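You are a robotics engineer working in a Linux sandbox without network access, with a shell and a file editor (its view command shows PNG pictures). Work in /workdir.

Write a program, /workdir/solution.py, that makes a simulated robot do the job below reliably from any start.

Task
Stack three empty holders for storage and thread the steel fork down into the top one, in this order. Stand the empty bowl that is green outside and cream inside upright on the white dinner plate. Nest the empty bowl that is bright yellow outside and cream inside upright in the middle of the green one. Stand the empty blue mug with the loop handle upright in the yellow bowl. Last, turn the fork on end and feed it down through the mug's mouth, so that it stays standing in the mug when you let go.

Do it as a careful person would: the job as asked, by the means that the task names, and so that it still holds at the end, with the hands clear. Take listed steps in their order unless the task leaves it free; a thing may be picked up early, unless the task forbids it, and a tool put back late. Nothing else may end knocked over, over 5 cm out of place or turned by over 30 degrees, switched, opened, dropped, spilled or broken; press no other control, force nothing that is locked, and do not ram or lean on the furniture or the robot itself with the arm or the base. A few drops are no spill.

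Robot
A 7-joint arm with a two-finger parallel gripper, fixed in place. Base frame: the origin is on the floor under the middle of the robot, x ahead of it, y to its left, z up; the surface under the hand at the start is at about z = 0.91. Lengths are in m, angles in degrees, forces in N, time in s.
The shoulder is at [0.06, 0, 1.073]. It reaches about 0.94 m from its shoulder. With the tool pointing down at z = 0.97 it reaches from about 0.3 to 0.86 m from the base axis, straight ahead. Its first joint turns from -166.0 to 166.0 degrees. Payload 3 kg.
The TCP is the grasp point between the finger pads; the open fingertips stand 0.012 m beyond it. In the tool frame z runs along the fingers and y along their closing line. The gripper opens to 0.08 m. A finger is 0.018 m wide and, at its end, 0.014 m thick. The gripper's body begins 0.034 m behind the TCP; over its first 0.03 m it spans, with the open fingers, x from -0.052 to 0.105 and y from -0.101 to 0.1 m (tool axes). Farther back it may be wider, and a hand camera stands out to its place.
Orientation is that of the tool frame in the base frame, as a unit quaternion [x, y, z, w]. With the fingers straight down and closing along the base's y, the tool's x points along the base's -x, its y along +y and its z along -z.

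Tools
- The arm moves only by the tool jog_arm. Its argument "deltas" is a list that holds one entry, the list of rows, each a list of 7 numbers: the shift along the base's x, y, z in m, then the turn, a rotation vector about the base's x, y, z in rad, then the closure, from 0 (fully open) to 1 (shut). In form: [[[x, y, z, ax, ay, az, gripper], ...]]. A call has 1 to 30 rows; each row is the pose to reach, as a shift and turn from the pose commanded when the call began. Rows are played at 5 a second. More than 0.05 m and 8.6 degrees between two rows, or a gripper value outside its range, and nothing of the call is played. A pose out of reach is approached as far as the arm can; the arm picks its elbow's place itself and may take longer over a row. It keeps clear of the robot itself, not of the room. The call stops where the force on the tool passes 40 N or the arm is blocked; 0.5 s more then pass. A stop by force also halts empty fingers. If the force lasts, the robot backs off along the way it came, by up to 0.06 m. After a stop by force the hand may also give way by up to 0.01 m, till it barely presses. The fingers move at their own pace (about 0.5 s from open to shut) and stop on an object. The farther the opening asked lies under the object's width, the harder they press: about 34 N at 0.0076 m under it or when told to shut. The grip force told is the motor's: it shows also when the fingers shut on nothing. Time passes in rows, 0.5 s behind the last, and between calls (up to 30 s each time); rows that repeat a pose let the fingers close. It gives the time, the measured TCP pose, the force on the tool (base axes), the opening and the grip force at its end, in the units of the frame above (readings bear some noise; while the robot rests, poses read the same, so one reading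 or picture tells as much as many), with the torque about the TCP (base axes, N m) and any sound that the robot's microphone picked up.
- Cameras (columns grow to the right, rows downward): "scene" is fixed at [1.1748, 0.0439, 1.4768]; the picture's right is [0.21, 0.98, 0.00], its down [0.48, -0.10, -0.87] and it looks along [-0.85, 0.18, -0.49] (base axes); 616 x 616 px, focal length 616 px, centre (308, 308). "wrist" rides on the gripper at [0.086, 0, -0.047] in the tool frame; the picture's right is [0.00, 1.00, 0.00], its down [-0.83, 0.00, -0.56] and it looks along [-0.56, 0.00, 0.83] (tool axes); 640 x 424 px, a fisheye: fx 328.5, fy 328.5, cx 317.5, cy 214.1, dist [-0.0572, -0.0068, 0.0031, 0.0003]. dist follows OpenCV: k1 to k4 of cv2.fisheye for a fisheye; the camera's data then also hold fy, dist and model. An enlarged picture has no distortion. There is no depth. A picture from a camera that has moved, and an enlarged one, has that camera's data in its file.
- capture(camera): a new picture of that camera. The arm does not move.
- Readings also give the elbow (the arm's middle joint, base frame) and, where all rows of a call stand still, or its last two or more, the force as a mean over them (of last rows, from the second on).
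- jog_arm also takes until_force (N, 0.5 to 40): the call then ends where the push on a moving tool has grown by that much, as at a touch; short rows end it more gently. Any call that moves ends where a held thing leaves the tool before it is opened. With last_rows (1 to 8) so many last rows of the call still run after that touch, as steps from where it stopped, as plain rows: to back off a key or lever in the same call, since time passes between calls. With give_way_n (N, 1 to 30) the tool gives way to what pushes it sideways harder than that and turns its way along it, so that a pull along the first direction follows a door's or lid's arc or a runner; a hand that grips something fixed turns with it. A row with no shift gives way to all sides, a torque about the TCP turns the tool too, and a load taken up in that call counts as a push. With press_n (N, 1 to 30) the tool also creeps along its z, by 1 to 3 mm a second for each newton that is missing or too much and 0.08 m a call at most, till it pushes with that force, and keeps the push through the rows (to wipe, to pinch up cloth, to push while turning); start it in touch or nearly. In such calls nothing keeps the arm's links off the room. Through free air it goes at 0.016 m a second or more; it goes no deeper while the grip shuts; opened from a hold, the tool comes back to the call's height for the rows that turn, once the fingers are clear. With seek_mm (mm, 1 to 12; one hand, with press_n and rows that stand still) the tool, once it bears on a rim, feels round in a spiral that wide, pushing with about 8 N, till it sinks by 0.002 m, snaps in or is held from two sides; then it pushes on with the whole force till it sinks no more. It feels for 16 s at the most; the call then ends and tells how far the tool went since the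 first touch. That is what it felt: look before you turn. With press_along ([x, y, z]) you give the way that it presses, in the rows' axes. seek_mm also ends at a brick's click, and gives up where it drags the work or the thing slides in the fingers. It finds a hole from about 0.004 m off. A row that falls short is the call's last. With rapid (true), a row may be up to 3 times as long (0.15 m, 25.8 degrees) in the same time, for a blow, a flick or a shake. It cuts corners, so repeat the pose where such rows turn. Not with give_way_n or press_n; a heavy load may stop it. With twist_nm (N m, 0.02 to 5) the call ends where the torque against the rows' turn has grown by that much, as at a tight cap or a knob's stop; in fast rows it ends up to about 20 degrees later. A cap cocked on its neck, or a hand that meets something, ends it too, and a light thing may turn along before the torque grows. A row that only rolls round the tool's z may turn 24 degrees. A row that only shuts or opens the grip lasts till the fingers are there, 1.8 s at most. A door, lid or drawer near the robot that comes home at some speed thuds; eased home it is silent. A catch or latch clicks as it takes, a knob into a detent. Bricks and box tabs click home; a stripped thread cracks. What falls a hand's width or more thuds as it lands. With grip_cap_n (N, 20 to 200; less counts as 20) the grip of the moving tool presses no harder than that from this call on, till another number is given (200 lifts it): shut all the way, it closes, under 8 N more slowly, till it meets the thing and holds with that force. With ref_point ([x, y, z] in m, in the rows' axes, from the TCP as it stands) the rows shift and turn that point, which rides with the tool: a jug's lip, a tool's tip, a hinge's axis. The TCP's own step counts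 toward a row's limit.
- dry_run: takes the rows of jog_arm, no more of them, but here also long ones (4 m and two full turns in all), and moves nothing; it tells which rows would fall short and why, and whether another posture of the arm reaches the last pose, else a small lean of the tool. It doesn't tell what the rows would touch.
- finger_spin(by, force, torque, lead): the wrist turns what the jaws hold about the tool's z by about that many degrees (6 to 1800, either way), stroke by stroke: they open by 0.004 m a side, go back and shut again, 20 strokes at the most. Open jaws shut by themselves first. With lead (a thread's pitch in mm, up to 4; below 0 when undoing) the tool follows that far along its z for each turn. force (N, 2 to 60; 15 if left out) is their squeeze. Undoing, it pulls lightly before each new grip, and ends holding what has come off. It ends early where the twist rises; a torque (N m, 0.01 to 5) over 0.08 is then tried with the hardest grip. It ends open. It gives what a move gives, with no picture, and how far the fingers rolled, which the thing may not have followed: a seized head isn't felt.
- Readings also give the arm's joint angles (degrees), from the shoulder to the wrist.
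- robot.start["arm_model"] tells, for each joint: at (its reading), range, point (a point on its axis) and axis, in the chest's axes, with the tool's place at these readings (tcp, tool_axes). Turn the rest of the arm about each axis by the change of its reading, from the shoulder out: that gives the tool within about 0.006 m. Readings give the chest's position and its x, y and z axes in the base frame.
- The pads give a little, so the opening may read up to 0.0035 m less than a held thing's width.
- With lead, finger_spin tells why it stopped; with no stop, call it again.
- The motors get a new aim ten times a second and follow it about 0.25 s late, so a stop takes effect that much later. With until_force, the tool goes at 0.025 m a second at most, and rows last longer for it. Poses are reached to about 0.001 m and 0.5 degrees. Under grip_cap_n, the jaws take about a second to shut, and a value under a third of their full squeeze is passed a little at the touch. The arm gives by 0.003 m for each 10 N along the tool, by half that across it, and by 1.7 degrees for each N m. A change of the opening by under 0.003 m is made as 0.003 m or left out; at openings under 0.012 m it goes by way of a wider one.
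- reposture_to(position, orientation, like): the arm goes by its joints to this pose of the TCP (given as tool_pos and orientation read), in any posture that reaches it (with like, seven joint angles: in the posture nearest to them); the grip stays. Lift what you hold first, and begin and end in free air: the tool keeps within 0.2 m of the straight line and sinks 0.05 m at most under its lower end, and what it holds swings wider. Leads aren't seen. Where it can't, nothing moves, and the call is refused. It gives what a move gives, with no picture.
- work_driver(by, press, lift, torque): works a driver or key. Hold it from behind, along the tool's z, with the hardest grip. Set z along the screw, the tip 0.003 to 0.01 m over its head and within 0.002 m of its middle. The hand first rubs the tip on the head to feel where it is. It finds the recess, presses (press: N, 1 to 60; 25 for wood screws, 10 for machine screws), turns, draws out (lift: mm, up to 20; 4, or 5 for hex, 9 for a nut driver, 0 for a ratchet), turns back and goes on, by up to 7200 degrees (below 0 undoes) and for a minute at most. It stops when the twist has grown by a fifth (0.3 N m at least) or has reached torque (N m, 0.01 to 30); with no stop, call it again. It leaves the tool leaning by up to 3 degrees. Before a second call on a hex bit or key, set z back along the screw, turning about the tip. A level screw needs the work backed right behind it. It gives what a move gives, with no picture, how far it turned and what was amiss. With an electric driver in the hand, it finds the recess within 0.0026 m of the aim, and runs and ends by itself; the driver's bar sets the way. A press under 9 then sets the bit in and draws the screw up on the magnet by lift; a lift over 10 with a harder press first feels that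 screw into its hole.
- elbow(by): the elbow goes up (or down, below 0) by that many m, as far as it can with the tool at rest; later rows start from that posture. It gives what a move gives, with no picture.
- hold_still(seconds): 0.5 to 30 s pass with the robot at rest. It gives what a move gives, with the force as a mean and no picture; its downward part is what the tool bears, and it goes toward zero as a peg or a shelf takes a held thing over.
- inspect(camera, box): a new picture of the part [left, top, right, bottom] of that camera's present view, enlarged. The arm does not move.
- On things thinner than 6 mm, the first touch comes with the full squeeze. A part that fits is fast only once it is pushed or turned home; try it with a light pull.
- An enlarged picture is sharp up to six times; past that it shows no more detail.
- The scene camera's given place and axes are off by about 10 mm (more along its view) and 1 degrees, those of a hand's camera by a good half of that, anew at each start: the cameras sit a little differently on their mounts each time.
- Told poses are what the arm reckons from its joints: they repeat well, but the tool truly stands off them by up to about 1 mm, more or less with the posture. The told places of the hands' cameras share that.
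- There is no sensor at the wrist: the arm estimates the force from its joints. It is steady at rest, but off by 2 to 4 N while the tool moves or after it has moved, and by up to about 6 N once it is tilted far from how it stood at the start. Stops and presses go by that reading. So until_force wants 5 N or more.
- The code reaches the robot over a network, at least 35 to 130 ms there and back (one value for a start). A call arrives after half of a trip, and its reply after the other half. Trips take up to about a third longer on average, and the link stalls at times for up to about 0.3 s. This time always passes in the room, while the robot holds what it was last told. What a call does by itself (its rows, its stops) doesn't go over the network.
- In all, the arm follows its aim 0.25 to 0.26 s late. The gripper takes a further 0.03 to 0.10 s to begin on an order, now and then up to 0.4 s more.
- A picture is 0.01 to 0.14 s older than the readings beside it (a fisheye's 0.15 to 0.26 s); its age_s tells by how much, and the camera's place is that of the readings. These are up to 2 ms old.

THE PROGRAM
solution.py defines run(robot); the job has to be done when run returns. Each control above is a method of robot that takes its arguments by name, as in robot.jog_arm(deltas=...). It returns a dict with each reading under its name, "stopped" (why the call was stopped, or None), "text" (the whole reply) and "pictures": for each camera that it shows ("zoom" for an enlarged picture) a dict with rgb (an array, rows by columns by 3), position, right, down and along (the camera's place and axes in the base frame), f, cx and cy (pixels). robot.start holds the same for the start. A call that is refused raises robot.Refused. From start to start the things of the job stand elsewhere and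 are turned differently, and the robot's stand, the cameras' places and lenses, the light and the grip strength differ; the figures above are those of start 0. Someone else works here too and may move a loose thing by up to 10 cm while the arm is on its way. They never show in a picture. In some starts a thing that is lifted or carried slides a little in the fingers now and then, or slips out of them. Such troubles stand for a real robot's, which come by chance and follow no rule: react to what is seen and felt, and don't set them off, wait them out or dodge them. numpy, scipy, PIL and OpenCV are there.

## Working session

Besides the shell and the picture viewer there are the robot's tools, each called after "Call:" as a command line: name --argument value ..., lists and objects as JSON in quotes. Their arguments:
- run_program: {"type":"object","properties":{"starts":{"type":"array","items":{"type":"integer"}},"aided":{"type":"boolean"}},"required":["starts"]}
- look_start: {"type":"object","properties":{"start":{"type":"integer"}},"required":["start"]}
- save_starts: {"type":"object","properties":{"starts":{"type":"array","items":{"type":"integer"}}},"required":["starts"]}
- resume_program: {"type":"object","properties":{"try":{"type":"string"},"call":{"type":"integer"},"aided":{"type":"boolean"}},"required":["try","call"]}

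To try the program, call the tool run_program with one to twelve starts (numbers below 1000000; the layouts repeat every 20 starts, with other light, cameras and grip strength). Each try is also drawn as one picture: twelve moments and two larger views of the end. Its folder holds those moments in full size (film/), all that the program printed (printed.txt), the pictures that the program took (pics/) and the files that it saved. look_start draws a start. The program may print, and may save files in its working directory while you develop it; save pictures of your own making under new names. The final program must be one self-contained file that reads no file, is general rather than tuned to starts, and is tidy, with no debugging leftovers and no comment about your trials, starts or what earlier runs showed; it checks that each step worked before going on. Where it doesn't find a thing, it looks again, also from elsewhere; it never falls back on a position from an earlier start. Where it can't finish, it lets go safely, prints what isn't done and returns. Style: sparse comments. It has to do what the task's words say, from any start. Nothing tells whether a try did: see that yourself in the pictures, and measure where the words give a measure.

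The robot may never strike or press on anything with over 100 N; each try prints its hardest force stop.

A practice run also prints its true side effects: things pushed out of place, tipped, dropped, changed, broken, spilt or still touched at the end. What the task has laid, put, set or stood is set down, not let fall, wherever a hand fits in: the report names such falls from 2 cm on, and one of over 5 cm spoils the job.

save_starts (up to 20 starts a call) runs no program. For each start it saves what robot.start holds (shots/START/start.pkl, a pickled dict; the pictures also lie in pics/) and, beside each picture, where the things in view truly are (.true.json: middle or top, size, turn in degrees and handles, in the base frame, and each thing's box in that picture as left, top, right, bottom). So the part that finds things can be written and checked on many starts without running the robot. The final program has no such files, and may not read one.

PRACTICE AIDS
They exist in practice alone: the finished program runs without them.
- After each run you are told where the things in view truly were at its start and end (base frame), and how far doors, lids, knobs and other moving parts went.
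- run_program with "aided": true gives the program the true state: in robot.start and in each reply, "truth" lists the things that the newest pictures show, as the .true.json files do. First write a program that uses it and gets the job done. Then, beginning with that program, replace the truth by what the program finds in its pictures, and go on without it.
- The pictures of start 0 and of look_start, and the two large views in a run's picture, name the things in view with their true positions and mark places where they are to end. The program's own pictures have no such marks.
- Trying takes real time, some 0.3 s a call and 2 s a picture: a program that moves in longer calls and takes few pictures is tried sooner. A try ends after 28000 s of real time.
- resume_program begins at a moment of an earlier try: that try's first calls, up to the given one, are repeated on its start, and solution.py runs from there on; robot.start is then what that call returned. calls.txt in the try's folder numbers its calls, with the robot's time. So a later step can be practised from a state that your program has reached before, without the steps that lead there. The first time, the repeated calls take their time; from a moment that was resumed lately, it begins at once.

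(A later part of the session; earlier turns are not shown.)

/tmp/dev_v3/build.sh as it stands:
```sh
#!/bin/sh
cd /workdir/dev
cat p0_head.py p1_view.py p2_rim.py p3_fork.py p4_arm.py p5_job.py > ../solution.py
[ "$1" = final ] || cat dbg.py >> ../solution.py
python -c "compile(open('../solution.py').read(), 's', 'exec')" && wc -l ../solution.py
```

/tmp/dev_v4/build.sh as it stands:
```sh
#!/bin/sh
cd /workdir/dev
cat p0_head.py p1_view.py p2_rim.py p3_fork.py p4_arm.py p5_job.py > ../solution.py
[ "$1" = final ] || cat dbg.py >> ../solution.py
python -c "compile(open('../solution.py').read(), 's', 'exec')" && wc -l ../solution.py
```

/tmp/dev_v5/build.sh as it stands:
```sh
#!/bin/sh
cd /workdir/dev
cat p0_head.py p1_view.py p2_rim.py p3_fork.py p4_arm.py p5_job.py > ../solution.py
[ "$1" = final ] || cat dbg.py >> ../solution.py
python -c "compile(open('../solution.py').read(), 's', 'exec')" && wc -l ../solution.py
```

```bash
cd /workdir && cat dev/p5_job.py
```

```text
EYE, GAZE = np.array([0.086, 0.0, -0.047]), np.array([-0.44, 0.0, 0.9])
YAWS = np.arange(-105, 196, 15.0)
FORK_LEAN = 22.0
SWING = dict(y=(1, 0.5), pitch=(60, 1), yaw=(1, 0.5))
PINCH = np.array([-0.008, 0.0, 0.0105])  # the corner of the pads, about which a held fork can swing

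# Grips on the fork: camera towards the tines (1) or the handle (-1), pitch, roll, place along it
STANDING_GRIPS = np.array([(1, 35, 0, -0.05), (1, 30, 0, -0.045)])
FETCHING_GRIPS = np.vstack([combinations([1, -1], [0, 15, 28], [0], [-0.05, -0.025, 0]),
                            combinations([1, -1], [0, 15], [-11, 11], [-0.005])])

# How a vessel was taken: its rim in the tool frame, what fit_slide made of that, and its handle's side
Taken = namedtuple("Taken", "hold slide handle")


def rim_grasp(name, rim, yaw, side):
    shape, tipped = SHAPES[name], tipping(rim.normal)
    axes = tipped @ axes_of(np.array([0, 0, 0, yaw, 0, side * shape.lean]))
    place = rim.centre + side * shape.wall * tipped @ heading(yaw + 90) + shape.bite * axes[:, 2]
    return np.r_[place, angles_of(axes, yaw)]


def levelled(hold, centre, yaw):
    """The pose that holds a rim level at this centre."""
    x, y, z = hold.normal
    return pose_with(hold.centre, centre, [yaw, *np.degrees([np.arcsin(x), np.arctan2(-y, -z)])])


def fork_grasp(fork, grip):
    """The pose at which the open fingers straddle the fork and touch the counter."""
    side, pitch, roll, along = grip
    place = fork.origin + along * fork.axes[:, 0]
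    middle = bearing(place) + 45
    pose = np.r_[place, middle + wrap(bearing(-side * fork.axes[:, 0]) - middle), pitch, roll]
    tips = combinations([-0.009, 0.009], [-0.027, 0.027], [0.012]) @ axes_of(pose).T
    return at_height(pose, COUNTER - tips[:, 2].min())


class Job:
    def __init__(self, robot):
        self.robot, self.arm = robot, Arm(robot)
        self.mount, self.front, self.clutter = np.zeros(6), None, None
        self.rims, self.handle, self.fork, self.mug_spot = {}, heading(0), None, None
        self.held = self.hold = self.taken = self.grip = self.chosen = None
        self.done, self.seated, self.homes, self.shunned, self.fetches = [], set(), {}, [], 0

    # Looking

    def look(self):
        picture = self.robot.capture(camera="wrist")["pictures"]["wrist"]
        return View(picture, self.mount, self.arm.fingers())

    def glance(self):
        """Where the fixed camera sees the stacked mug, if it does."""
        return spot(View(self.robot.capture(camera="scene")["pictures"]["scene"]), "mug", stacked("mug"))

    def peer(self, aim, distance, yaw, pitch, used=()):
        """Look at a place from the nearest convenient stand to the given one, but not from the used sides."""
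        arm, options = self.arm, combinations(bearing(aim) + YAWS, [pitch, 0, -15])
        wanted = np.array([pose_with(EYE + distance * GAZE, aim, [*option, 0]) for option in options])
        poses = raised(wanted)
        cost = 3 * arm.strain(poses) + np.abs(options - [yaw, pitch]).sum(1) / 120 + 4 * apart(poses, wanted)
        cost += sum(2 * ramp(np.abs(wrap(options[:, 0] - side)), 100, 0) for side in used)
        arm.move(raised(arm.pose), poses[(cost + self.crowding(carried(poses))).argmin()])
        arm.raise_elbow()
        return self.look()

    def circle_round(self, aim, *stands):
        """Views of a place at these distances and pitches, each from a new side."""
        used = []
        for distance, pitch in stands:
            yield self.peer(aim, distance, self.arm.pose[3], pitch, used)
            used.append(self.arm.pose[3])

    def sweep(self, low=-60, high=100):
        """Views of the counter between two bearings, out from the near side and back from the far one."""
        bearings = np.linspace(high, low, int((high - low) / 40) + 2)
        stands = [(b, 35 * (-1) ** (k + 1), 0) for k, b in enumerate(bearings)] + [(b, 165, 15) for b in bearings[::-1]]
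        for b, turn, pitch in stands:
            yield self.peer(0.62 * heading(b) + COUNTER * UP, 0.45, b + turn, pitch)

    def survey(self):
        scene = View(self.robot.start["pictures"]["scene"])
        self.rims = {name: Rim(place, UP, 0, None) for name in STEPS if (place := spot(scene, name)) is not None}
        spread = [bearing(rim.centre) for rim in self.rims.values()] + [-40, 70] * (len(self.rims) < len(STEPS))
        self.take_stock(list(self.sweep(min(spread) - 5, max(spread) + 15)))
        for name in SHAPES:
            if name not in self.rims:
                self.seek(name)

    def take_stock(self, views):
        for _ in range(2):
            sightings = [(view, name, rim) for view in views for name in SHAPES if (rim := search(view, name))]
            if sightings:
                self.mount = calibrate(sightings)
        for name in SHAPES:
            rims = [rim for _, seen, rim in sightings if seen == name]
            if rims:
                self.rims[name] = max(rims, key=lambda rim: sum(
                    other.support * (apart(other.centre, rim.centre) < 0.02) for other in rims) + rim.support)
        if "mug" in self.rims:
            self.handle = handle_side(views, self.rims["mug"])
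        bare = [self.past_dishes(view) for view in views]
        self.front = find_front(bare, np.reshape([rim.centre for rim in self.rims.values()], (-1, 3)))
        self.fork = likeliest_fork(bare, self.front)
        known = [self.body(name) for name in (*self.rims, *["fork"] * (self.fork is not None))]
        self.clutter = map_clutter(views, known, self.front)

    def past_dishes(self, view):
        return view.without(*(self.body(name) for name in self.rims))

    def body(self, name):
        if name == "fork":
            return self.fork.origin + OUTLINE @ self.fork.axes.T
        rim = self.rims[name]
        points = solid(name, rim)
        if name == "mug":
            loop = combinations([0.04, 0.08], [-0.01, 0.01], [-0.075, -0.012])
            points = np.vstack([points, rim.centre + loop @ [self.handle, np.cross(UP, self.handle), rim.normal]])
        return points

    def notice(self, view, name, half):
        """Find a thing on the stack or near where it last was, and remember it."""
        layers = list(SHAPES)
        clear = view.without(*(self.body(other) for other in layers[layers.index(name) + 1:] if other in self.rims))
        rim = None
        if name in STEPS and STEPS[name].onto in self.rims:
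            rim = find_rim(clear, name, np.r_[self.rims[STEPS[name].onto].centre[:2], stacked(name)], 0.04)
        if not rim and name in self.rims:
            last = self.rims[name].centre
            rim = find_rim(clear, name, np.r_[last[:2], COUNTER + height(name)], half) or find_rim(clear, name, last, half)
        if rim:
            self.rims[name] = rim
            if name == "mug":
                self.handle = handle_side([view], rim)
        return bool(rim)

    def seek(self, name):
        """Look for a vessel or the plate where it last was, then from other sides, then everywhere."""
        if name in self.rims:
            views = []
            for view in self.circle_round(self.rims[name].centre, (0.26, 10), (0.34, -15), (0.34, 0)):
                if self.notice(view, name, 0.18) and tilt(self.rims[name].normal) < SHAPES[name].tilt:
                    return view
                views.append(view)
            if rim := find_leaning(views, name, self.rims[name].centre):
                self.rims[name] = rim
                return views[-1]
        for view in self.sweep():
            if rim := search(view, name):
                self.rims[name] = rim
                view = self.peer(rim.centre, 0.26, self.arm.pose[3], 10)
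                if self.notice(view, name, 0.05):
                    return view
        raise Lost(f"the {TITLES[name]} can't be found standing upright")

    def seek_fork(self):
        """Look for the fork where it last was, then all over the counter from close by."""
        places = [radius * heading(b) + COUNTER * UP for b in range(110, -70, -20) for radius in (0.52, 0.74)]
        guesses = [(place, 1) for place in places if self.front.inland(place) > 0]
        guesses += [(place, 2) for place, _ in guesses[::-1]]
        if self.fork is not None:
            guesses.insert(0, (np.r_[self.fork.origin[:2], COUNTER], 3))
        for place, looks in guesses:
            for view in self.circle_round(place, *[(0.3, 20), (0.33, 20), (0.36, 20)][:looks]):
                if fork := find_fork(self.past_dishes(view), self.front, place, 0.2):
                    self.fork = fork
                    return
        raise Lost("the fork can't be found on the counter")

    # Checking

    def stands(self, name):
        rim, step = self.rims[name], STEPS[name]
        return (apart(rim.centre, self.rims[step.within].centre) < step.slack
                and abs(rim.centre[2] - stacked(name)) < 0.01 and tilt(rim.normal) < SHAPES[name].tilt)

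    def check(self, name):
        """Look at a vessel and its neighbours, and tell whether it is in its place in the stack."""
        view = self.seek(name)
        for other in ("mug", "yellow", "plate"):
            if other != name and apart(self.rims[other].centre, self.rims[name].centre) < 0.3:
                self.notice(view, other, 0.12)
        if name == "mug" and self.stands(name):
            self.mug_spot = self.glance()
        return self.stands(name)

    def fork_stands(self):
        """Tell whether a fork that was last seen near the mug stands in it."""
        mug = self.rims["mug"].centre
        if self.fork is None or apart(self.fork.origin, mug) > 0.1:
            return False
        views = []
        for view in self.circle_round(mug + 0.03 * UP, (0.28, 20), (0.28, 0), (0.28, 0), (0.3, 10)):
            self.notice(view, "mug", 0.12)
            if any(fit_standing_fork([view, other], self.rims["mug"]).score > 0.5 for other in views):
                self.notice(view, "yellow", 0.12)
                if apart(self.rims["mug"].centre, self.rims["yellow"].centre) > 0.03:
                    raise Lost("the mug has left its place")
                return True
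            views.append(view)
        return False

    # Moving

    def gaps(self, points, *ignored):
        """How far each point is from the things of the job and any other clutter."""
        posts = [(rim.centre, SHAPES[name].profile[0][0]) for name, rim in self.rims.items() if name not in ignored]
        if "mug" in self.rims and "mug" not in ignored:
            posts.append((self.rims["mug"].centre + 0.055 * self.handle - 0.012 * UP, 0.023))
        gaps = self.clutter(points) if self.clutter else np.ones(points.shape[:-1])
        for top, radius in posts:
            gaps = np.minimum(gaps, np.maximum(apart(points, top) - radius, points[..., 2] - top[2]))
        return gaps

    def crowding(self, clouds, *ignored):
        risk = 2 * ramp(self.gaps(clouds, *ignored), 0.025, -0.005) ** 2
        return risk.max(-1) + 0.1 * risk.sum(-1)

    def easiest(self, poses, extra, hovers=None):
        """The index of the pose that is best reached from above it, and that pose's cost."""
        hovers = shifted(poses, 0.07 * UP) if hovers is None else hovers
        cost = self.arm.strain(raised(hovers), hovers, poses) + np.abs(poses[:, 3] - self.arm.pose[3]) / 900 + extra
        for pose in self.shunned:
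            cost += (apart(poses, pose) < 0.04) & (np.abs(poses[:, 3] - pose[3]) < 25)
        self.chosen = poses[cost.argmin()]
        return cost.argmin(), cost.min()

    def travel(self, pose):
        arm, high = self.arm, raised(pose)
        arm.go(raised(arm.pose), high)
        if np.linalg.norm(high - pose) > 0.002:
            arm.go(pose, touch=10)

    def follow(self):
        """Move what is known of the held thing along with the hand."""
        arm = self.arm
        if self.held == "fork":
            self.fork = Placing(arm.to_base(self.hold.origin), arm.axes @ self.hold.axes, self.hold.score)
        else:
            self.rims[self.held] = Rim(arm.to_base(self.hold.centre), arm.axes @ self.hold.normal, 0, None)
        if self.held == "mug":
            self.handle = heading(arm.pose[3] + self.taken.handle)

    def carry(self, goal):
        """Take the load to above the goal, as low as is safe, so that a slip does the least harm."""
        arm = self.arm
        self.follow()
        poses = arm.leg(arm.pose, goal, 0.02)
        load = arm.to_tool(self.body(self.held))
        slack = 0.003 + (SHAPES[self.held].bite if self.held in SHAPES else 0.02)  # how far it can slide and be held
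        sagged = load @ Rotation.from_euler("x", [[-15], [15]], degrees=True).as_matrix() + slack * UP
        points = carried(poses, np.vstack([HAND, load, *sagged]))
        rises = COUNTER + 0.02 - points[..., 2].min(1)[:, None] + np.arange(0, 0.22, 0.005)
        risky = self.gaps(points[:, None] + rises[..., None, None] * UP, self.held).min(-1) < 0.015
        heights = poses[:, 2] + np.where(risky, rises + 0.005, rises[:, :1]).max(1)
        rows = np.arange(len(poses))
        poses = drawn_in(at_height(poses, (heights - 0.015 * np.abs(rows - rows[:, None])).max(1)[:, None]))
        arm.insist(arm.trace(arm.leg(arm.pose, poses[0], 0.012), poses))

    def set_down(self, pose):
        if self.arm.move(shifted(pose, 0.025 * UP), touch=7):
            self.arm.move(shifted(pose, -0.015 * UP), step=0.003, touch=6)

    def close_on(self, name, widest):
        self.arm.grip(SHUT)
        if not self.arm.loaded or self.arm.width > widest:
            raise Blocked(f"the fingers missed the {TITLES[name]}")
        self.held = name

    def let_go(self, back=0.04):
        arm = self.arm
        if self.held:
            self.follow()
        self.held, arm.load = None, np.zeros(3)
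        if arm.closure > EASED:
            arm.grip(EASED)
        arm.move(drawn_back(arm.pose, back), step=0.015)
        arm.move(raised(arm.pose, arm.pose[2] + back))

    def put_back(self):
        """Set whatever is still held down on the counter, and clear the hand."""
        arm = self.arm
        if self.held and arm.loaded:
            if self.held == "fork":
                pose = self.fork_bed()
            else:
                centre = self.homes[self.held] + height(self.held) * UP
                pose = levelled(self.hold, centre, self.best_yaw(centre))
            with suppress(Trouble):
                self.carry(pose)
            if arm.loaded:
                self.set_down(at_height(arm.pose, pose[2]))
        self.let_go(0.04 if arm.pose[2] < SAFE + 0.05 else 0.01)

    # Bowls and mug

    def pick(self, name):
        arm, rim = self.arm, self.rims[name]
        options = combinations(bearing(rim.centre) + YAWS, [-1, 1])
        poses = np.array([rim_grasp(name, rim, *option) for option in options])
        hovers = at_height(poses, max(SAFE, rim.centre[2] + 0.1))
        extra = self.crowding(carried(poses), name) + 25 * (poses[:, 2].max() - poses[:, 2])
        if name == "mug":
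            extra += 3 * ramp(unit(poses[:, :3] - rim.centre) @ self.handle, 0.2, 0.7)
        k, _ = self.easiest(poses, extra, hovers)
        arm.closure = 0.55
        self.travel(hovers[k])
        for gaps in ([0.045], [0.035, 0]):
            rim = find_rim(self.look(), name, rim.centre, 0.02, rim.normal)
            if not rim:
                raise Trouble(f"the {TITLES[name]} is no longer where it was")
            self.rims[name], grasp = rim, rim_grasp(name, rim, *options[k])
            arm.go(*(drawn_back(grasp, gap) for gap in gaps), touch=9)
        self.close_on(name, 0.008)
        axes = axes_of(grasp)
        self.hold = rim._replace(centre=(rim.centre - grasp[:3]) @ axes, normal=rim.normal @ axes)
        slide, _ = fit_slide(self.look(), name, self.hold, arm.position, arm.axes)
        self.taken, arm.load = Taken(self.hold, slide, bearing(self.handle) - arm.pose[3]), self.hold.centre
        self.seated.discard(name)
        self.homes.setdefault(name, np.r_[rim.centre[:2], COUNTER])

    def check_hold(self):
        """See how the vessel sits in the fingers now, and give the view past it."""
        arm, view = self.arm, self.look()
        arm.check_load()
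        slide, score = fit_slide(view, self.held, self.taken.hold, arm.position, arm.axes)
        if score > 0.4:
            self.hold = slid(self.taken.hold, *(slide - self.taken.slide))
        self.follow()
        return view.without(self.body(self.held))

    def best_yaw(self, centre, *ignored):
        """The yaw of the hand that best brings the held rim to this centre."""
        yaws = bearing(centre) + YAWS
        poses = np.array([levelled(self.hold, centre, yaw) for yaw in yaws])
        return yaws[self.easiest(poses, self.crowding(carried(poses), self.held, *ignored))[0]]

    def seat(self, yaw):
        """The pose that has the held vessel in its place in the stack."""
        centre = np.r_[self.rims[STEPS[self.held].onto].centre[:2], stacked(self.held)]
        if self.held == "mug":
            centre -= 0.005 * heading(yaw + self.taken.handle)  # leaves room for the handle
        return levelled(self.hold, centre, yaw)

    def place(self, name):
        arm, onto = self.arm, STEPS[name].onto
        for _ in range(5):
            yaw = self.best_yaw(np.r_[self.rims[onto].centre[:2], stacked(name)], onto)
            self.carry(self.seat(yaw))
            self.aim(onto)
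            seat = self.seat(yaw)
            if apart(seat, arm.pose) < 0.015:
                self.set_down(seat)
                self.check_hold()
                if arm.stopped and abs(self.rims[name].centre[2] - stacked(name)) < 0.013:
                    self.seated.add(name)
                    return self.let_go()
        raise Blocked(f"the {TITLES[name]} would not seat")

    def aim(self, onto):
        """Find what the held vessel goes onto."""
        before = self.rims[onto].centre
        rim = find_rim(self.check_hold(), onto, before, 0.03)
        for rise in (0.04, 0.06):
            if not rim:
                self.arm.go(raised(self.arm.pose, self.arm.pose[2] + rise), step=0.015)
                rim = find_rim(self.check_hold(), onto, before, 0.14)
        if not rim or (onto in STEPS and apart(rim.centre, before) > 0.015):
            raise Moved(f"the {TITLES[onto]} is no longer where it was")
        self.rims[onto] = rim

    def stack(self, name):
        if not (self.check(name) and name in self.seated):
            self.pick(name)
            self.place(name)
            if not self.check(name):
                raise Trouble(f"the {TITLES[name]} does not stand as it should")
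        self.done.append(name)

    # Fork

    def plan_fork(self, grips, extra=0):
        poses = np.array([fork_grasp(self.fork, grip) for grip in grips])
        k, cost = self.easiest(poses, self.crowding(carried(poses)) + extra)
        return grips[k], cost

    def pick_fork(self, grip):
        arm = self.arm
        arm.closure = 0.6
        self.travel(shifted(fork_grasp(self.fork, grip), 0.07 * UP))
        fork = fit_lying_fork(self.past_dishes(self.look()), self.front, self.fork)
        if fork.score < 0.33 or fork.axes[:, 0] @ self.fork.axes[:, 0] < 0.9:
            raise Trouble("the fork is no longer where it was")
        self.fork, grasp = fork, fork_grasp(fork, grip)
        arm.go(shifted(grasp, 0.03 * UP), shifted(grasp, 0.008 * UP), touch=9)
        arm.move(shifted(grasp, -0.008 * UP), step=0.002, touch=6)
        arm.go(shifted(arm.pose, 0.001 * UP))
        self.close_on("fork", 0.015)
        self.hold = Placing(arm.to_tool(fork.origin) * [1, 0, 1], arm.axes.T @ fork.axes, fork.score)
        self.grip, arm.load = grip, self.hold.origin
        self.homes.setdefault("fork", fork.origin)

    def fork_bed(self):
        """The pose that lays the held fork where the hand can best take it the right way round."""
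        arm, ends = self.arm, list(self.homes.values())
        places = [(a + b) / 2 for i, a in enumerate(ends) for b in ends[i:]]
        turns = Rotation.from_rotvec(np.arange(0, 360, 20)[:, None] * UP, degrees=True).as_matrix()
        forks = [Placing(place, turn, 0) for place in places for turn in turns]
        poses, later = (np.array([fork_grasp(fork, grip) for fork in forks]) for grip in (self.grip, STANDING_GRIPS[0]))
        lying = np.array([fork.origin + OUTLINE[::6] @ fork.axes.T + 0.02 * UP for fork in forks])
        extra = (self.crowding(lying) + self.crowding(carried(poses)) + self.crowding(carried(later))
                 + ramp(np.abs(later[:, 3] - bearing(later) - 45), 100, 150) + 50 * stretch(shifted(later, 0.07 * UP))
                 + apart(poses, arm.pose) + ramp(self.front.inland(lying).min(1), 0.05, 0))
        return poses[self.easiest(poses, extra)[0]]

    def check_fork(self, stage=SWING):
        """See how the fork sits in the fingers now, and tell how far it seems to have swung."""
        arm, view = self.arm, self.look()
        arm.check_load()
        self.follow()
        view.sight *= cv2.dilate(view.tint["mug"], disc(3)) < 0.5  # the mug's wall may hide the tines
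        fork = fit_fork([view], self.fork, [stage], (PINCH - self.hold.origin) @ self.hold.axes, 0.001, COMB)
        if fork.score > 0.45:
            self.hold = Placing(arm.to_tool(fork.origin), arm.axes.T @ fork.axes, fork.score)
        return np.degrees(np.arcsin(abs(fork.axes[:, 0] @ self.fork.axes[:, 2])))

    def fork_pose(self, yaw, depth):
        """The pose that has the fork on end, leaning away from the hand, with its tip this deep in the mug."""
        mug, along = self.rims["mug"], self.hold.axes[:, 0]
        tip = mug.centre - depth * mug.normal - np.interp(depth, [0, MUG_DEPTH], [0, 0.016]) * heading(yaw)
        pitch = np.degrees(np.arctan2(along[2], along[0])) - 90 + FORK_LEAN
        return pose_with(self.hold.origin + self.hold.axes @ TIP, tip, [yaw, pitch, 0])

    def stand_fork(self):
        arm, mug = self.arm, self.rims["mug"]
        self.check_fork(dict(x=(8, 0.5), y=(2, 0.5), z=(2, 1), yaw=(2, 0.5)))
        inwards = max(0.13 - self.front.inland(self.body("fork")).min(), 0) * self.front.inward
        self.carry(shifted(arm.pose, inwards))
        arm.go(raised(arm.pose, SAFE + 0.02), step=0.02)
        self.check_fork()
        yaws = bearing(mug.centre) + YAWS
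        poses, hovers = (np.array([self.fork_pose(yaw, depth) for yaw in yaws]) for depth in (MUG_DEPTH, -0.035))
        extra = self.crowding(carried(poses)) + 0.15 * (1 - heading(yaws) @ self.handle)
        yaw = yaws[self.easiest(poses, extra, hovers)[0]]
        arm.go(self.fork_pose(yaw, -0.035), step=0.02)
        self.check_fork()
        seen = self.glance()
        if seen is not None and self.mug_spot is not None and apart(seen, self.mug_spot) > 0.025:
            raise Moved("the mug is no longer where it was")
        arm.go(self.fork_pose(yaw, -0.02))
        if arm.move(self.fork_pose(yaw, 0), self.fork_pose(yaw, MUG_DEPTH - 0.015), touch=6):
            arm.move(self.fork_pose(yaw, MUG_DEPTH + 0.003), step=0.002, touch=5)
        if arm.loaded and (arm.pose[2] > self.fork_pose(yaw, MUG_DEPTH - 0.03)[2] or self.check_fork() > 15):
            raise Blocked("the fork would not go in")
        self.let_go(0.07)

    def thread(self):
        if self.fork_stands():
            return self.done.append("fork")
        self.seek_fork()
        grip, cost = self.plan_fork(STANDING_GRIPS)
        if cost < 0.9 + 0.5 * self.fetches:
            self.pick_fork(grip)
            self.stand_fork()
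        else:
            self.pick_fork(self.plan_fork(FETCHING_GRIPS, np.abs(FETCHING_GRIPS) @ [0, 0, 0.025, 8])[0])
            self.put_back()
            self.fetches += 1

    def step_back(self):
        if self.done:
            self.done.pop()
        else:
            self.seek("plate")

    def work(self):
        self.survey()
        tries = dict.fromkeys(ORDER, 0)
        while len(self.done) < len(ORDER):
            name = ORDER[len(self.done)]
            tries[name] += 1
            if tries[name] > 10:
                raise Lost(f"the {TITLES[name]} could not be set in place")
            try:
                if name == "fork":
                    self.thread()
                else:
                    self.stack(name)
            except Trouble as trouble:
                print(f"Trying again: {trouble}")
                if isinstance(trouble, Blocked):
                    self.shunned.append(self.chosen)
                self.put_back()
                if isinstance(trouble, Moved):
                    self.step_back()


def run(robot):
    job = Job(robot)
    try:
        job.work()
    except (Lost, robot.Refused) as reason:
        job.put_back()
        print(f"Not done: {', '.join(TITLES[name] for name in ORDER[len(job.done):])} ({reason})")
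```

Call:
run_program --starts '[200,201,202,203,204,205,206,207,208,209,210,211]' --aided false

```text
start 200: the program ran to its end; ended at 251 s after 123 calls; force stops 0; side effects: none; picture: runs/040_start200/film.png
truly, at the start (base frame, m): cereal bowl middle [0.386, 0.482, 0.944], turned 161.0 degrees; dinner plate middle [0.528, 0.253, 0.922], turned -45.0 degrees; cereal bowl middle [0.686, 0.12, 0.944], turned -45.0 degrees; mug middle [0.203, 0.384, 0.957], turned 134.0 degrees; fork middle [0.191, 0.536, 0.921], turned -137.0 degrees
truly, at the end (base frame, m): cereal bowl middle [0.528, 0.253, 0.95], turned 143.0 degrees; dinner plate middle [0.528, 0.253, 0.922], turned -45.0 degrees; cereal bowl middle [0.526, 0.255, 0.975], turned -42.0 degrees; mug middle [0.519, 0.264, 1.002], turned 131.0 degrees; fork middle [0.512, 0.27, 1.042], turned -49.0 degrees
Trying again: the green bowl is no longer where it was

start 201: the program ran to its end; ended at 218 s after 101 calls; force stops 0; side effects: none; picture: runs/040_start201/film.png
truly, at the start (base frame, m): cereal bowl middle [0.44, 0.571, 0.944], turned 137.0 degrees; dinner plate middle [0.564, 0.359, 0.922], turned -45.0 degrees; cereal bowl middle [0.708, 0.125, 0.944], turned 137.0 degrees; mug middle [0.254, 0.524, 0.957], turned -10.0 degrees; fork middle [0.166, 0.721, 0.921], turned 26.0 degrees
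truly, at the end (base frame, m): cereal bowl middle [0.564, 0.358, 0.95], turned 116.0 degrees; dinner plate middle [0.564, 0.359, 0.922], turned -45.0 degrees; cereal bowl middle [0.563, 0.359, 0.975], turned 142.0 degrees; mug middle [0.575, 0.355, 1.001], turned -18.0 degrees; fork middle [0.581, 0.349, 1.041], turned 153.0 degrees

start 202: the program ran to its end; ended at 248 s after 118 calls; force stops 0; side effects: none; picture: runs/040_start202/film.png
truly, at the start (base frame, m): cereal bowl middle [0.361, 0.632, 0.944], turned -133.0 degrees; dinner plate middle [0.457, 0.303, 0.922], turned -43.0 degrees; cereal bowl middle [0.627, 0.097, 0.944], turned 4.0 degrees; mug middle [0.18, 0.545, 0.957], turned 133.0 degrees; fork middle [0.173, 0.774, 0.921], turned -32.0 degrees
truly, at the end (base frame, m): cereal bowl middle [0.456, 0.304, 0.95], turned -145.0 degrees; dinner plate middle [0.457, 0.303, 0.922], turned -43.0 degrees; cereal bowl middle [0.458, 0.306, 0.975], turned 3.0 degrees; mug middle [0.451, 0.317, 1.001], turned 126.0 degrees; fork middle [0.443, 0.321, 1.042], turned -44.0 degrees

start 203: the program ran to its end; ended at 202 s after 99 calls; force stops 0; side effects: none; picture: runs/040_start203/film.png
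truly, at the start (base frame, m): cereal bowl middle [0.661, 0.168, 0.944], turned 21.0 degrees; dinner plate middle [0.552, -0.095, 0.922], turned -90.0 degrees; cereal bowl middle [0.502, -0.359, 0.944], turned -23.0 degrees; mug middle [0.452, 0.135, 0.957], turned 45.0 degrees; fork middle [0.437, 0.369, 0.921], turned -114.0 degrees
truly, at the end (base frame, m): cereal bowl middle [0.554, -0.095, 0.95], turned 15.0 degrees; dinner plate middle [0.552, -0.095, 0.922], turned -90.0 degrees; cereal bowl middle [0.556, -0.097, 0.975], turned -14.0 degrees; mug middle [0.565, -0.087, 1.001], turned 45.0 degrees; fork middle [0.545, -0.069, 1.039], turned -82.0 degrees
truly, parts that move: top worktop unit drawer slides from 0 (shut) to 475 (open) mm: 0 at the start, 0 to 0 on the way, 0 at the end; second worktop unit drawer slides from 0 (shut) to 475 (open) mm: 0 at the start, 0 to 0 on the way, 0 at the end

start 204: the program ran to its end; ended at 224 s after 106 calls; force stops 0; side effects: none; picture: runs/040_start204/film.png
truly, at the start (base frame, m): cereal bowl middle [0.39, 0.546, 0.944], turned -132.0 degrees; dinner plate middle [0.493, 0.288, 0.922], turned -45.0 degrees; cereal bowl middle [0.622, 0.079, 0.944], turned 137.0 degrees; mug middle [0.205, 0.427, 0.957], turned 91.0 degrees; fork middle [0.059, 0.607, 0.921], turned -107.0 degrees
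truly, at the end (base frame, m): cereal bowl middle [0.495, 0.287, 0.95], turned -156.0 degrees; dinner plate middle [0.493, 0.288, 0.922], turned -45.0 degrees; cereal bowl middle [0.492, 0.286, 0.975], turned 125.0 degrees; mug middle [0.493, 0.299, 1.001], turned 82.0 degrees; fork middle [0.5, 0.306, 1.042], turned -110.0 degrees; ramekin middle [0.781, 0.251, 0.939], turned -45.0 degrees
Trying again: the mug is no longer where it was

start 205: the program ran to its end; ended at 246 s after 117 calls; force stops 0; side effects: none; picture: runs/040_start205/film.png
truly, at the start (base frame, m): cereal bowl middle [0.363, 0.603, 0.944], turned 147.0 degrees; dinner plate middle [0.474, 0.342, 0.922], turned -145.0 degrees; cereal bowl middle [0.653, 0.166, 0.944], turned -137.0 degrees; mug middle [0.232, 0.514, 0.957], turned -60.0 degrees; fork middle [0.14, 0.675, 0.921], turned -173.0 degrees
truly, at the end (base frame, m): cereal bowl middle [0.474, 0.343, 0.95], turned 126.0 degrees; dinner plate middle [0.474, 0.342, 0.922], turned -145.0 degrees; cereal bowl middle [0.473, 0.343, 0.975], turned -129.0 degrees; mug middle [0.477, 0.331, 1.001], turned -68.0 degrees; fork middle [0.453, 0.327, 1.041], turned 51.0 degrees

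start 206: the program ran to its end; ended at 239 s after 115 calls; force stops 0; side effects: none; picture: runs/040_start206/film.png
truly, at the start (base frame, m): cereal bowl middle [0.316, 0.568, 0.944], turned -80.0 degrees; dinner plate middle [0.526, 0.354, 0.922], turned -44.0 degrees; cereal bowl middle [0.605, 0.068, 0.944], turned 141.0 degrees; mug middle [0.188, 0.409, 0.957], turned 28.0 degrees; fork middle [0.157, 0.597, 0.921], turned -134.0 degrees
truly, at the end (base frame, m): cereal bowl middle [0.528, 0.353, 0.95], turned -106.0 degrees; dinner plate middle [0.526, 0.354, 0.922], turned -44.0 degrees; cereal bowl middle [0.53, 0.354, 0.975], turned 138.0 degrees; mug middle [0.542, 0.357, 1.001], turned 21.0 degrees; fork middle [0.542, 0.37, 1.042], turned -133.0 degrees; ramekin middle [0.746, 0.286, 0.939], turned -45.0 degrees
truly, parts that move: left pan cupboard door turns from 0 (shut) to 108 (open) degrees: 0 at the start, 0 to 0 on the way, 0 at the end

start 207: the program ran to its end; ended at 207 s after 99 calls; force stops 0; side effects: none; picture: runs/040_start207/film.png
truly, at the start (base frame, m): cereal bowl middle [0.412, 0.53, 0.944], turned -49.0 degrees; dinner plate middle [0.528, 0.252, 0.922], turned -45.0 degrees; cereal bowl middle [0.658, 0.017, 0.944], turned -48.0 degrees; mug middle [0.304, 0.382, 0.957], turned -88.0 degrees; fork middle [0.139, 0.507, 0.921], turned 60.0 degrees
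truly, at the end (base frame, m): cereal bowl middle [0.528, 0.254, 0.95], turned -73.0 degrees; dinner plate middle [0.528, 0.252, 0.922], turned -45.0 degrees; cereal bowl middle [0.526, 0.253, 0.975], turned -56.0 degrees; mug middle [0.525, 0.24, 1.001], turned -92.0 degrees; fork middle [0.501, 0.249, 1.042], turned 25.0 degrees
truly, parts that move: top worktop unit drawer slides from 0 (shut) to 475 (open) mm: 0 at the start, 0 to 0 on the way, 0 at the end; left pan cupboard door turns from 0 (shut) to 108 (open) degrees: 0 at the start, 0 to 0 on the way, 0 at the end

start 208: the program ran to its end; ended at 244 s after 117 calls; force stops 0; side effects: none; picture: runs/040_start208/film.png
truly, at the start (base frame, m): cereal bowl middle [0.403, 0.448, 0.944], turned 133.0 degrees; dinner plate middle [0.528, 0.253, 0.922], turned -45.0 degrees; cereal bowl middle [0.698, 0.072, 0.944], turned 45.0 degrees; mug middle [0.26, 0.357, 0.957], turned -85.0 degrees; fork middle [0.098, 0.516, 0.921], turned 105.0 degrees
truly, at the end (base frame, m): cereal bowl middle [0.527, 0.252, 0.95], turned 121.0 degrees; dinner plate middle [0.528, 0.253, 0.922], turned -45.0 degrees; cereal bowl middle [0.525, 0.251, 0.975], turned 52.0 degrees; mug middle [0.525, 0.239, 1.001], turned -90.0 degrees; fork middle [0.5, 0.246, 1.042], turned 26.0 degrees

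start 209: the program ran to its end; ended at 224 s after 111 calls; force stops 0; side effects: mug tipped; mug was dropped, not set down; picture: runs/040_start209/film.png
truly, at the start (base frame, m): cereal bowl middle [0.385, 0.561, 0.944], turned 143.0 degrees; dinner plate middle [0.554, 0.387, 0.922], turned -140.0 degrees; cereal bowl middle [0.691, 0.159, 0.944], turned -45.0 degrees; mug middle [0.217, 0.46, 0.957], turned 95.0 degrees; fork middle [0.188, 0.74, 0.921], turned -34.0 degrees
truly, at the end (base frame, m): cereal bowl middle [0.553, 0.388, 0.95], turned 141.0 degrees; dinner plate middle [0.554, 0.387, 0.922], turned -140.0 degrees; cereal bowl middle [0.551, 0.389, 0.975], turned -36.0 degrees; mug middle [0.357, 0.454, 0.941], turned 142.0 degrees; fork middle [0.188, 0.74, 0.921], turned -34.0 degrees
Trying again: the load slipped out of the fingers
Not done: mug, fork (the mug can't be found standing upright)

start 210: the program ran to its end; ended at 205 s after 101 calls; force stops 0; side effects: none; picture: runs/040_start210/film.png
truly, at the start (base frame, m): cereal bowl middle [0.41, 0.543, 0.944], turned 144.0 degrees; dinner plate middle [0.54, 0.265, 0.922], turned 136.0 degrees; cereal bowl middle [0.72, 0.068, 0.944], turned 8.0 degrees; mug middle [0.248, 0.412, 0.957], turned -148.0 degrees; fork middle [0.128, 0.565, 0.921], turned 29.0 degrees
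truly, at the end (base frame, m): cereal bowl middle [0.54, 0.263, 0.95], turned 133.0 degrees; dinner plate middle [0.54, 0.265, 0.922], turned 136.0 degrees; cereal bowl middle [0.537, 0.262, 0.975], turned 18.0 degrees; mug middle [0.526, 0.255, 1.001], turned -154.0 degrees; fork middle [0.522, 0.251, 1.042], turned 29.0 degrees; ramekin middle [0.817, 0.286, 0.939], turned -45.0 degrees

start 211: the program ran to its end; ended at 221 s after 103 calls; force stops 0; side effects: none; picture: runs/040_start211/film.png
truly, at the start (base frame, m): cereal bowl middle [0.306, 0.54, 0.944], turned 49.0 degrees; dinner plate middle [0.458, 0.323, 0.922], turned -45.0 degrees; cereal bowl middle [0.612, 0.007, 0.944], turned 44.0 degrees; mug middle [0.203, 0.399, 0.957], turned -168.0 degrees; fork middle [0.073, 0.609, 0.921], turned 32.0 degrees
truly, at the end (base frame, m): cereal bowl middle [0.46, 0.325, 0.95], turned 10.0 degrees; dinner plate middle [0.458, 0.323, 0.922], turned -45.0 degrees; cereal bowl middle [0.458, 0.325, 0.975], turned 46.0 degrees; mug middle [0.447, 0.322, 1.002], turned -164.0 degrees; fork middle [0.441, 0.313, 1.042], turned 33.0 degrees; ramekin middle [0.746, 0.286, 0.939], turned -45.0 degrees
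```

View /workdir/runs/040_start209/film.png

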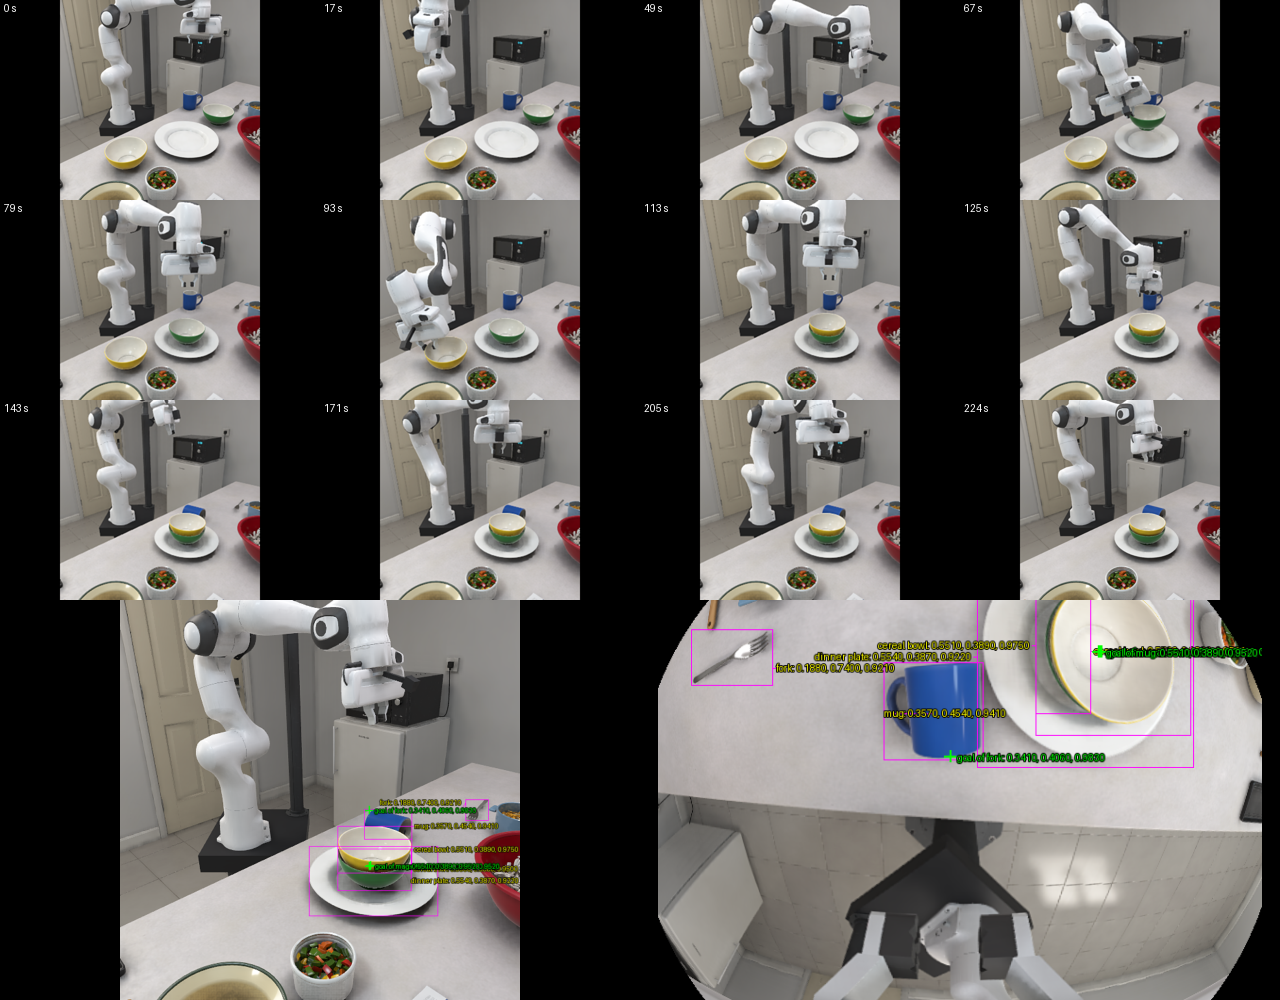

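```bash
cd /workdir && ls runs/040_start209 runs/040_start209/pics | head -80; cut -c1-260 runs/040_start209/calls.txt | sed -n 45,80p; cat dev/sum.py
```

```text
runs/040_start209:
calls.txt
film
film.png
pics
printed.txt
solution.py

runs/040_start209/pics:
000_scene.json
000_scene.png
000_wrist.json
000_wrist.png
002_wrist.json
002_wrist.png
005_wrist.json
005_wrist.png
007_wrist.json
007_wrist.png
013_wrist.json
013_wrist.png
015_wrist.json
015_wrist.png
018_wrist.json
018_wrist.png
021_wrist.json
021_wrist.png
023_wrist.json
023_wrist.png
026_wrist.json
026_wrist.png
029_wrist.json
029_wrist.png
032_wrist.json
032_wrist.png
036_wrist.json
036_wrist.png
042_wrist.json
042_wrist.png
044_wrist.json
044_wrist.png
047_wrist.json
047_wrist.png
049_wrist.json
049_wrist.png
053_wrist.json
053_wrist.png
056_wrist.json
056_wrist.png
060_wrist.json
060_wrist.png
066_wrist.json
066_wrist.png
068_wrist.json
068_wrist.png
071_wrist.json
071_wrist.png
073_wrist.json
073_wrist.png
077_wrist.json
077_wrist.png
084_wrist.json
084_wrist.png
087_wrist.json
087_wrist.png
090_wrist.json
090_wrist.png
094_wrist.json
094_wrist.png
097_wrist.json
097_wrist.png
101_wrist.json
101_wrist.png
104_wrist.json
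104_wrist.png
108_wrist.json
108_wrist.png
111_wrist.json
111_wrist.png
114_wrist.json
45 103.3 s jog_arm
46 106.0 s jog_arm
47 106.0 s capture
48 107.8 s jog_arm
49 109.1 s jog_arm
50 110.2 s jog_arm
51 112.7 s jog_arm
52 112.7 s capture
53 116.6 s jog_arm
54 116.6 s capture
55 118.9 s jog_arm
56 118.9 s capture
57 122.7 s jog_arm
58 122.7 s capture
59 125.5 s jog_arm
60 127.0 s jog_arm
61 127.0 s capture
62 130.8 s jog_arm
63 132.1 s jog_arm
64 133.5 s jog_arm
65 134.6 s jog_arm
66 136.6 s jog_arm
67 136.6 s capture
68 143.1 s jog_arm
69 143.1 s capture
70 148.5 s jog_arm
71 149.3 s elbow
72 149.4 s capture
73 158.9 s jog_arm
74 159.9 s elbow
75 159.9 s capture
76 164.0 s jog_arm
77 165.7 s elbow
78 165.8 s capture
79 170.7 s jog_arm
80 171.9 s elbow
import sys, glob, re
for f in sorted(glob.glob(f'/workdir/runs/{sys.argv[1]}_*/trace.txt'), key=lambda f: int(f.split('start')[1].split('/')[0])):
    L = open(f).read().splitlines(); print('==', f.split('/')[3])
    for i, l in enumerate(L):
        if 'held thing left' in l:
            prev = [x for x in L[:i] if re.match(r' *\d+ +[\d.]+ \w', x)][-1]
            nxt = [x.strip() for x in L[i:i + 8] if '~' in x]
            print('  SLIP after', ' '.join(prev.split()[:3] + prev.split('yaw')[1].split()[1:2]), 'row', re.search(r'row (\d+)', l)[1], re.findall(r'at (\[.*?\])', l), nxt)
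        elif re.match(r' +[!?]', l) or ('raised' in l and 'slipped' not in l) or l.startswith('Not') or re.search(r'aim.*/(\d\d|[5-9]) e', l): print('  ', ' '.join(l.split())[:170])
```

```bash
cd /workdir && cp solution.py /tmp/final_v5.py && cat dev/dbg.py && sh dev/build.sh
```

```text
# ---------------------------------------------------------------- development only
import pickle as _pk, time as _tm, traceback as _tb
_LOG = []; _T = {}; _J = []
def _truth(reply):
    T = reply.get('truth')
    if not T: return
    for t in T:
        if 'centre' not in t: continue
        n = {'dinner plate': 'plate'}.get(t['name'], t['name'])
        if n == 'cereal bowl':
            if 'green' not in _T: n = 'green'
            elif 'yellow' not in _T: n = 'yellow'
            else:
                both = [u for u in T if u['name'] == 'cereal bowl']
                if len(both) == 2: n = 'green' if t is both[0] else 'yellow'
                else: n = min(('green', 'yellow'), key=lambda k: np.linalg.norm(np.array(_T[k]['centre']) - t['centre']))
        _T[n] = t
def _rim(n):
    t = _T[n]; c = np.array(t['centre'], float)
    if n == 'mug': c -= 0.0187 * heading(t['yaw'])
    if n != 'fork': c[2] += height(n) / 2
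    return c
class _Robot:
    def __init__(s, r):
        s.r = r; s.start = r.start; s.Refused = r.Refused; s.t = 0; s.n = 0; _truth(r.start)
    def __getattr__(s, name):
        def call(**kw):
            o = getattr(s.r, name)(**kw); s.t = o.get('t', s.t); s.n += 1; s.why = o.get('out of reach, approached as far as the arm can')
            if name == 'capture' and kw['camera'] == 'wrist':
                old = {k: np.array(v['centre']) for k, v in _T.items()}; _truth(o); j = _J[0]
                for k in old:
                    d = np.array(_T[k]['centre']) - old[k]
                    if np.linalg.norm(d) > 0.004 and k != j.held: print(f'      ~ {k} moved {np.round(d, 3)} tilt {_T[k]["tilt"]}')
                pic = dict(list(o['pictures'].values())[0])
                _LOG.append(dict(n=s.n, pic=pic, truth=dict(_T), pose=j.arm.pose, joints=j.arm.joints, w=j.arm.width, held=j.held, hold=None if j.hold is None else tuple(j.hold[:2]), taken=j.taken and (j.taken.hold[:2], j.taken.slide), mount=j.mount,
                                 rims={k: (v.centre, v.normal) for k, v in j.rims.items()}, handle=j.handle, by=[f.name for f in _tb.extract_stack()[-6:-1]]))
            if o.get('stopped') and not ('as much as was asked' in o['stopped'] and kw['deltas'][0][0][2] > -0.0031 and kw['deltas'][0][-1][2] < -0.009): print(f'      ! call {s.n} stop {o["stopped"][:90]} at {o["tool_pos"]} F {o["contact_force"]} w {o["gripper_width"]}')
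            return o
        return call
def _state(j, names):
    out = ''
    for n in names:
        if n == 'fork':
            f = j.fork
            if j.held == 'fork': f = Placing(j.arm.to_base(j.hold.origin), j.arm.axes @ j.hold.axes, j.hold.score)
            if f is None: out += ' fork None'; continue
            out += f' fork sc {f.score:.2f}'
            if j.held == 'fork': out += f' hold {np.round(j.hold.origin * 1000)} ang {np.degrees(np.arctan2(j.hold.axes[2, 0], j.hold.axes[0, 0])):.1f}'
            if n in _T:
                p = f.origin + OUTLINE @ f.axes.T
                out += f' e {np.round(((p.min(0) + p.max(0)) / 2 - _T[n]["centre"]) * 1000)} yaw {wrap(bearing(f.axes[:, 0]) - _T[n]["yaw"]):.0f} tilt {tilt(f.axes[:, 2]):.0f}/{_T[n]["tilt"]}'
        elif n in j.rims:
            r = j.rims[n]; out += f' {n} sup {r.support:.2f} tilt {tilt(r.normal):.0f}'
            if n in _T:
                out += f'/{_T[n]["tilt"]} e {np.round((r.centre - _rim(n)) * 1000)}'
                if n == 'mug': out += f' h {wrap(bearing(j.handle) - _T[n]["yaw"]):.0f}'
        else: out += f' {n} None'
        out += ' |'
    return out
def _trace(name, names):
    f = getattr(Job, name)
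    def g(j, *a, **k):
        try: o = f(j, *a, **k)
        except Exception as e:
            print(f'{j.robot.n:3d} {j.robot.t:6.1f} {name} raised {e!r}'); raise
        shown = (o[0].tolist(), round(float(o[1]), 2)) if isinstance(o, tuple) else '' if o is None or isinstance(o, View) else np.round(o, 3) if isinstance(o, np.ndarray) else o
        print(f'{j.robot.n:3d} {j.robot.t:6.1f} {name} {shown} w {j.arm.width} yaw {j.arm.pose[3] - bearing(j.arm.pose):.0f}', _state(j, names(j, *a))); return o
    setattr(Job, name, g)
_trace('survey', lambda j: ['plate', 'green', 'yellow', 'mug', 'fork'])
for _n in ('check', 'pick'): _trace(_n, lambda j, n, *a: [n])
_trace('aim', lambda j, o, *a: [j.held, o])
_trace('check_hold', lambda j, *a: [j.held])
for _n in ('seek_fork', 'pick_fork', 'check_fork'): _trace(_n, lambda j, *a: ['fork'])
for _n in ('plan_fork', 'put_back', 'stand_fork', 'glance'): _trace(_n, lambda j, *a: [])
_trace('fork_stands', lambda j, *a: ['mug', 'yellow'])
_mv = Arm.trace
def _move(a, *g, **k):
    if _tb.extract_stack()[-2].name == 'carry': print('      route', np.round((g[1][::2, 2] - a.pose[2]) * 100).astype(int))
    ok = _mv(a, *g, **k)
    if not ok and not a.stopped: print(f'      ? call {a.robot.n} short at {np.round(a.pose, 3)} goal {np.round(g[-1][-1], 3)} joints {np.degrees(a.joints).round()} {a.robot.why}')
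    return ok
Arm.trace = _move
_ez = Job.easiest
def _easiest(j, p, x, h=None):
    k, c = _ez(j, p, x, h)
    if c > 0.6: print(f'      cost {c:.2f} extra {(x + 0 * p[:, 0])[k]:.2f}')
    return k, c
Job.easiest = _easiest
_fs = fit_standing_fork
def fit_standing_fork(v, m):
    f = _fs(v, m); print(f'      standing score {f.score:.2f}'); return f
_init = Job.__init__
def _i(j, r): _J.append(j); _init(j, r)
Job.__init__ = _i
_run = run
def run(robot):
    import io, contextlib
    buf = io.StringIO()
    try:
        with contextlib.redirect_stdout(buf): _run(_Robot(robot))
    except Exception as e:
        buf.write(_tb.format_exc().replace('\n', '\n  ')); print('CRASH', repr(e)[:150], [f'{f.name}:{f.lineno}' for f in _tb.extract_tb(e.__traceback__)[-3:]])
    finally:
        open('trace.txt', 'w').write(buf.getvalue())
        print('; '.join(l[:60] for l in buf.getvalue().splitlines() if l[:1].isalpha()))
        _pk.dump(_LOG, open('log.pkl', 'wb')); print('cpu', round(_tm.process_time()))
1432 ../solution.py
```

Call:
run_program --starts '[209]' --aided true

```text
start 209: the program ran to its end; ended at 229 s after 114 calls; force stops 0; side effects: none; picture: runs/041_start209/film.png
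truly, at the start (base frame, m): cereal bowl middle [0.385, 0.561, 0.944], turned 143.0 degrees; dinner plate middle [0.554, 0.387, 0.922], turned -140.0 degrees; cereal bowl middle [0.691, 0.159, 0.944], turned -45.0 degrees; mug middle [0.217, 0.46, 0.957], turned 95.0 degrees; fork middle [0.188, 0.74, 0.921], turned -34.0 degrees
truly, at the end (base frame, m): cereal bowl middle [0.554, 0.389, 0.95], turned 139.0 degrees; dinner plate middle [0.554, 0.387, 0.922], turned -140.0 degrees; cereal bowl middle [0.552, 0.391, 0.975], turned -32.0 degrees; mug middle [0.55, 0.402, 1.002], turned 93.0 degrees; fork middle [0.536, 0.407, 1.042], turned -56.0 degrees

cpu 26
```

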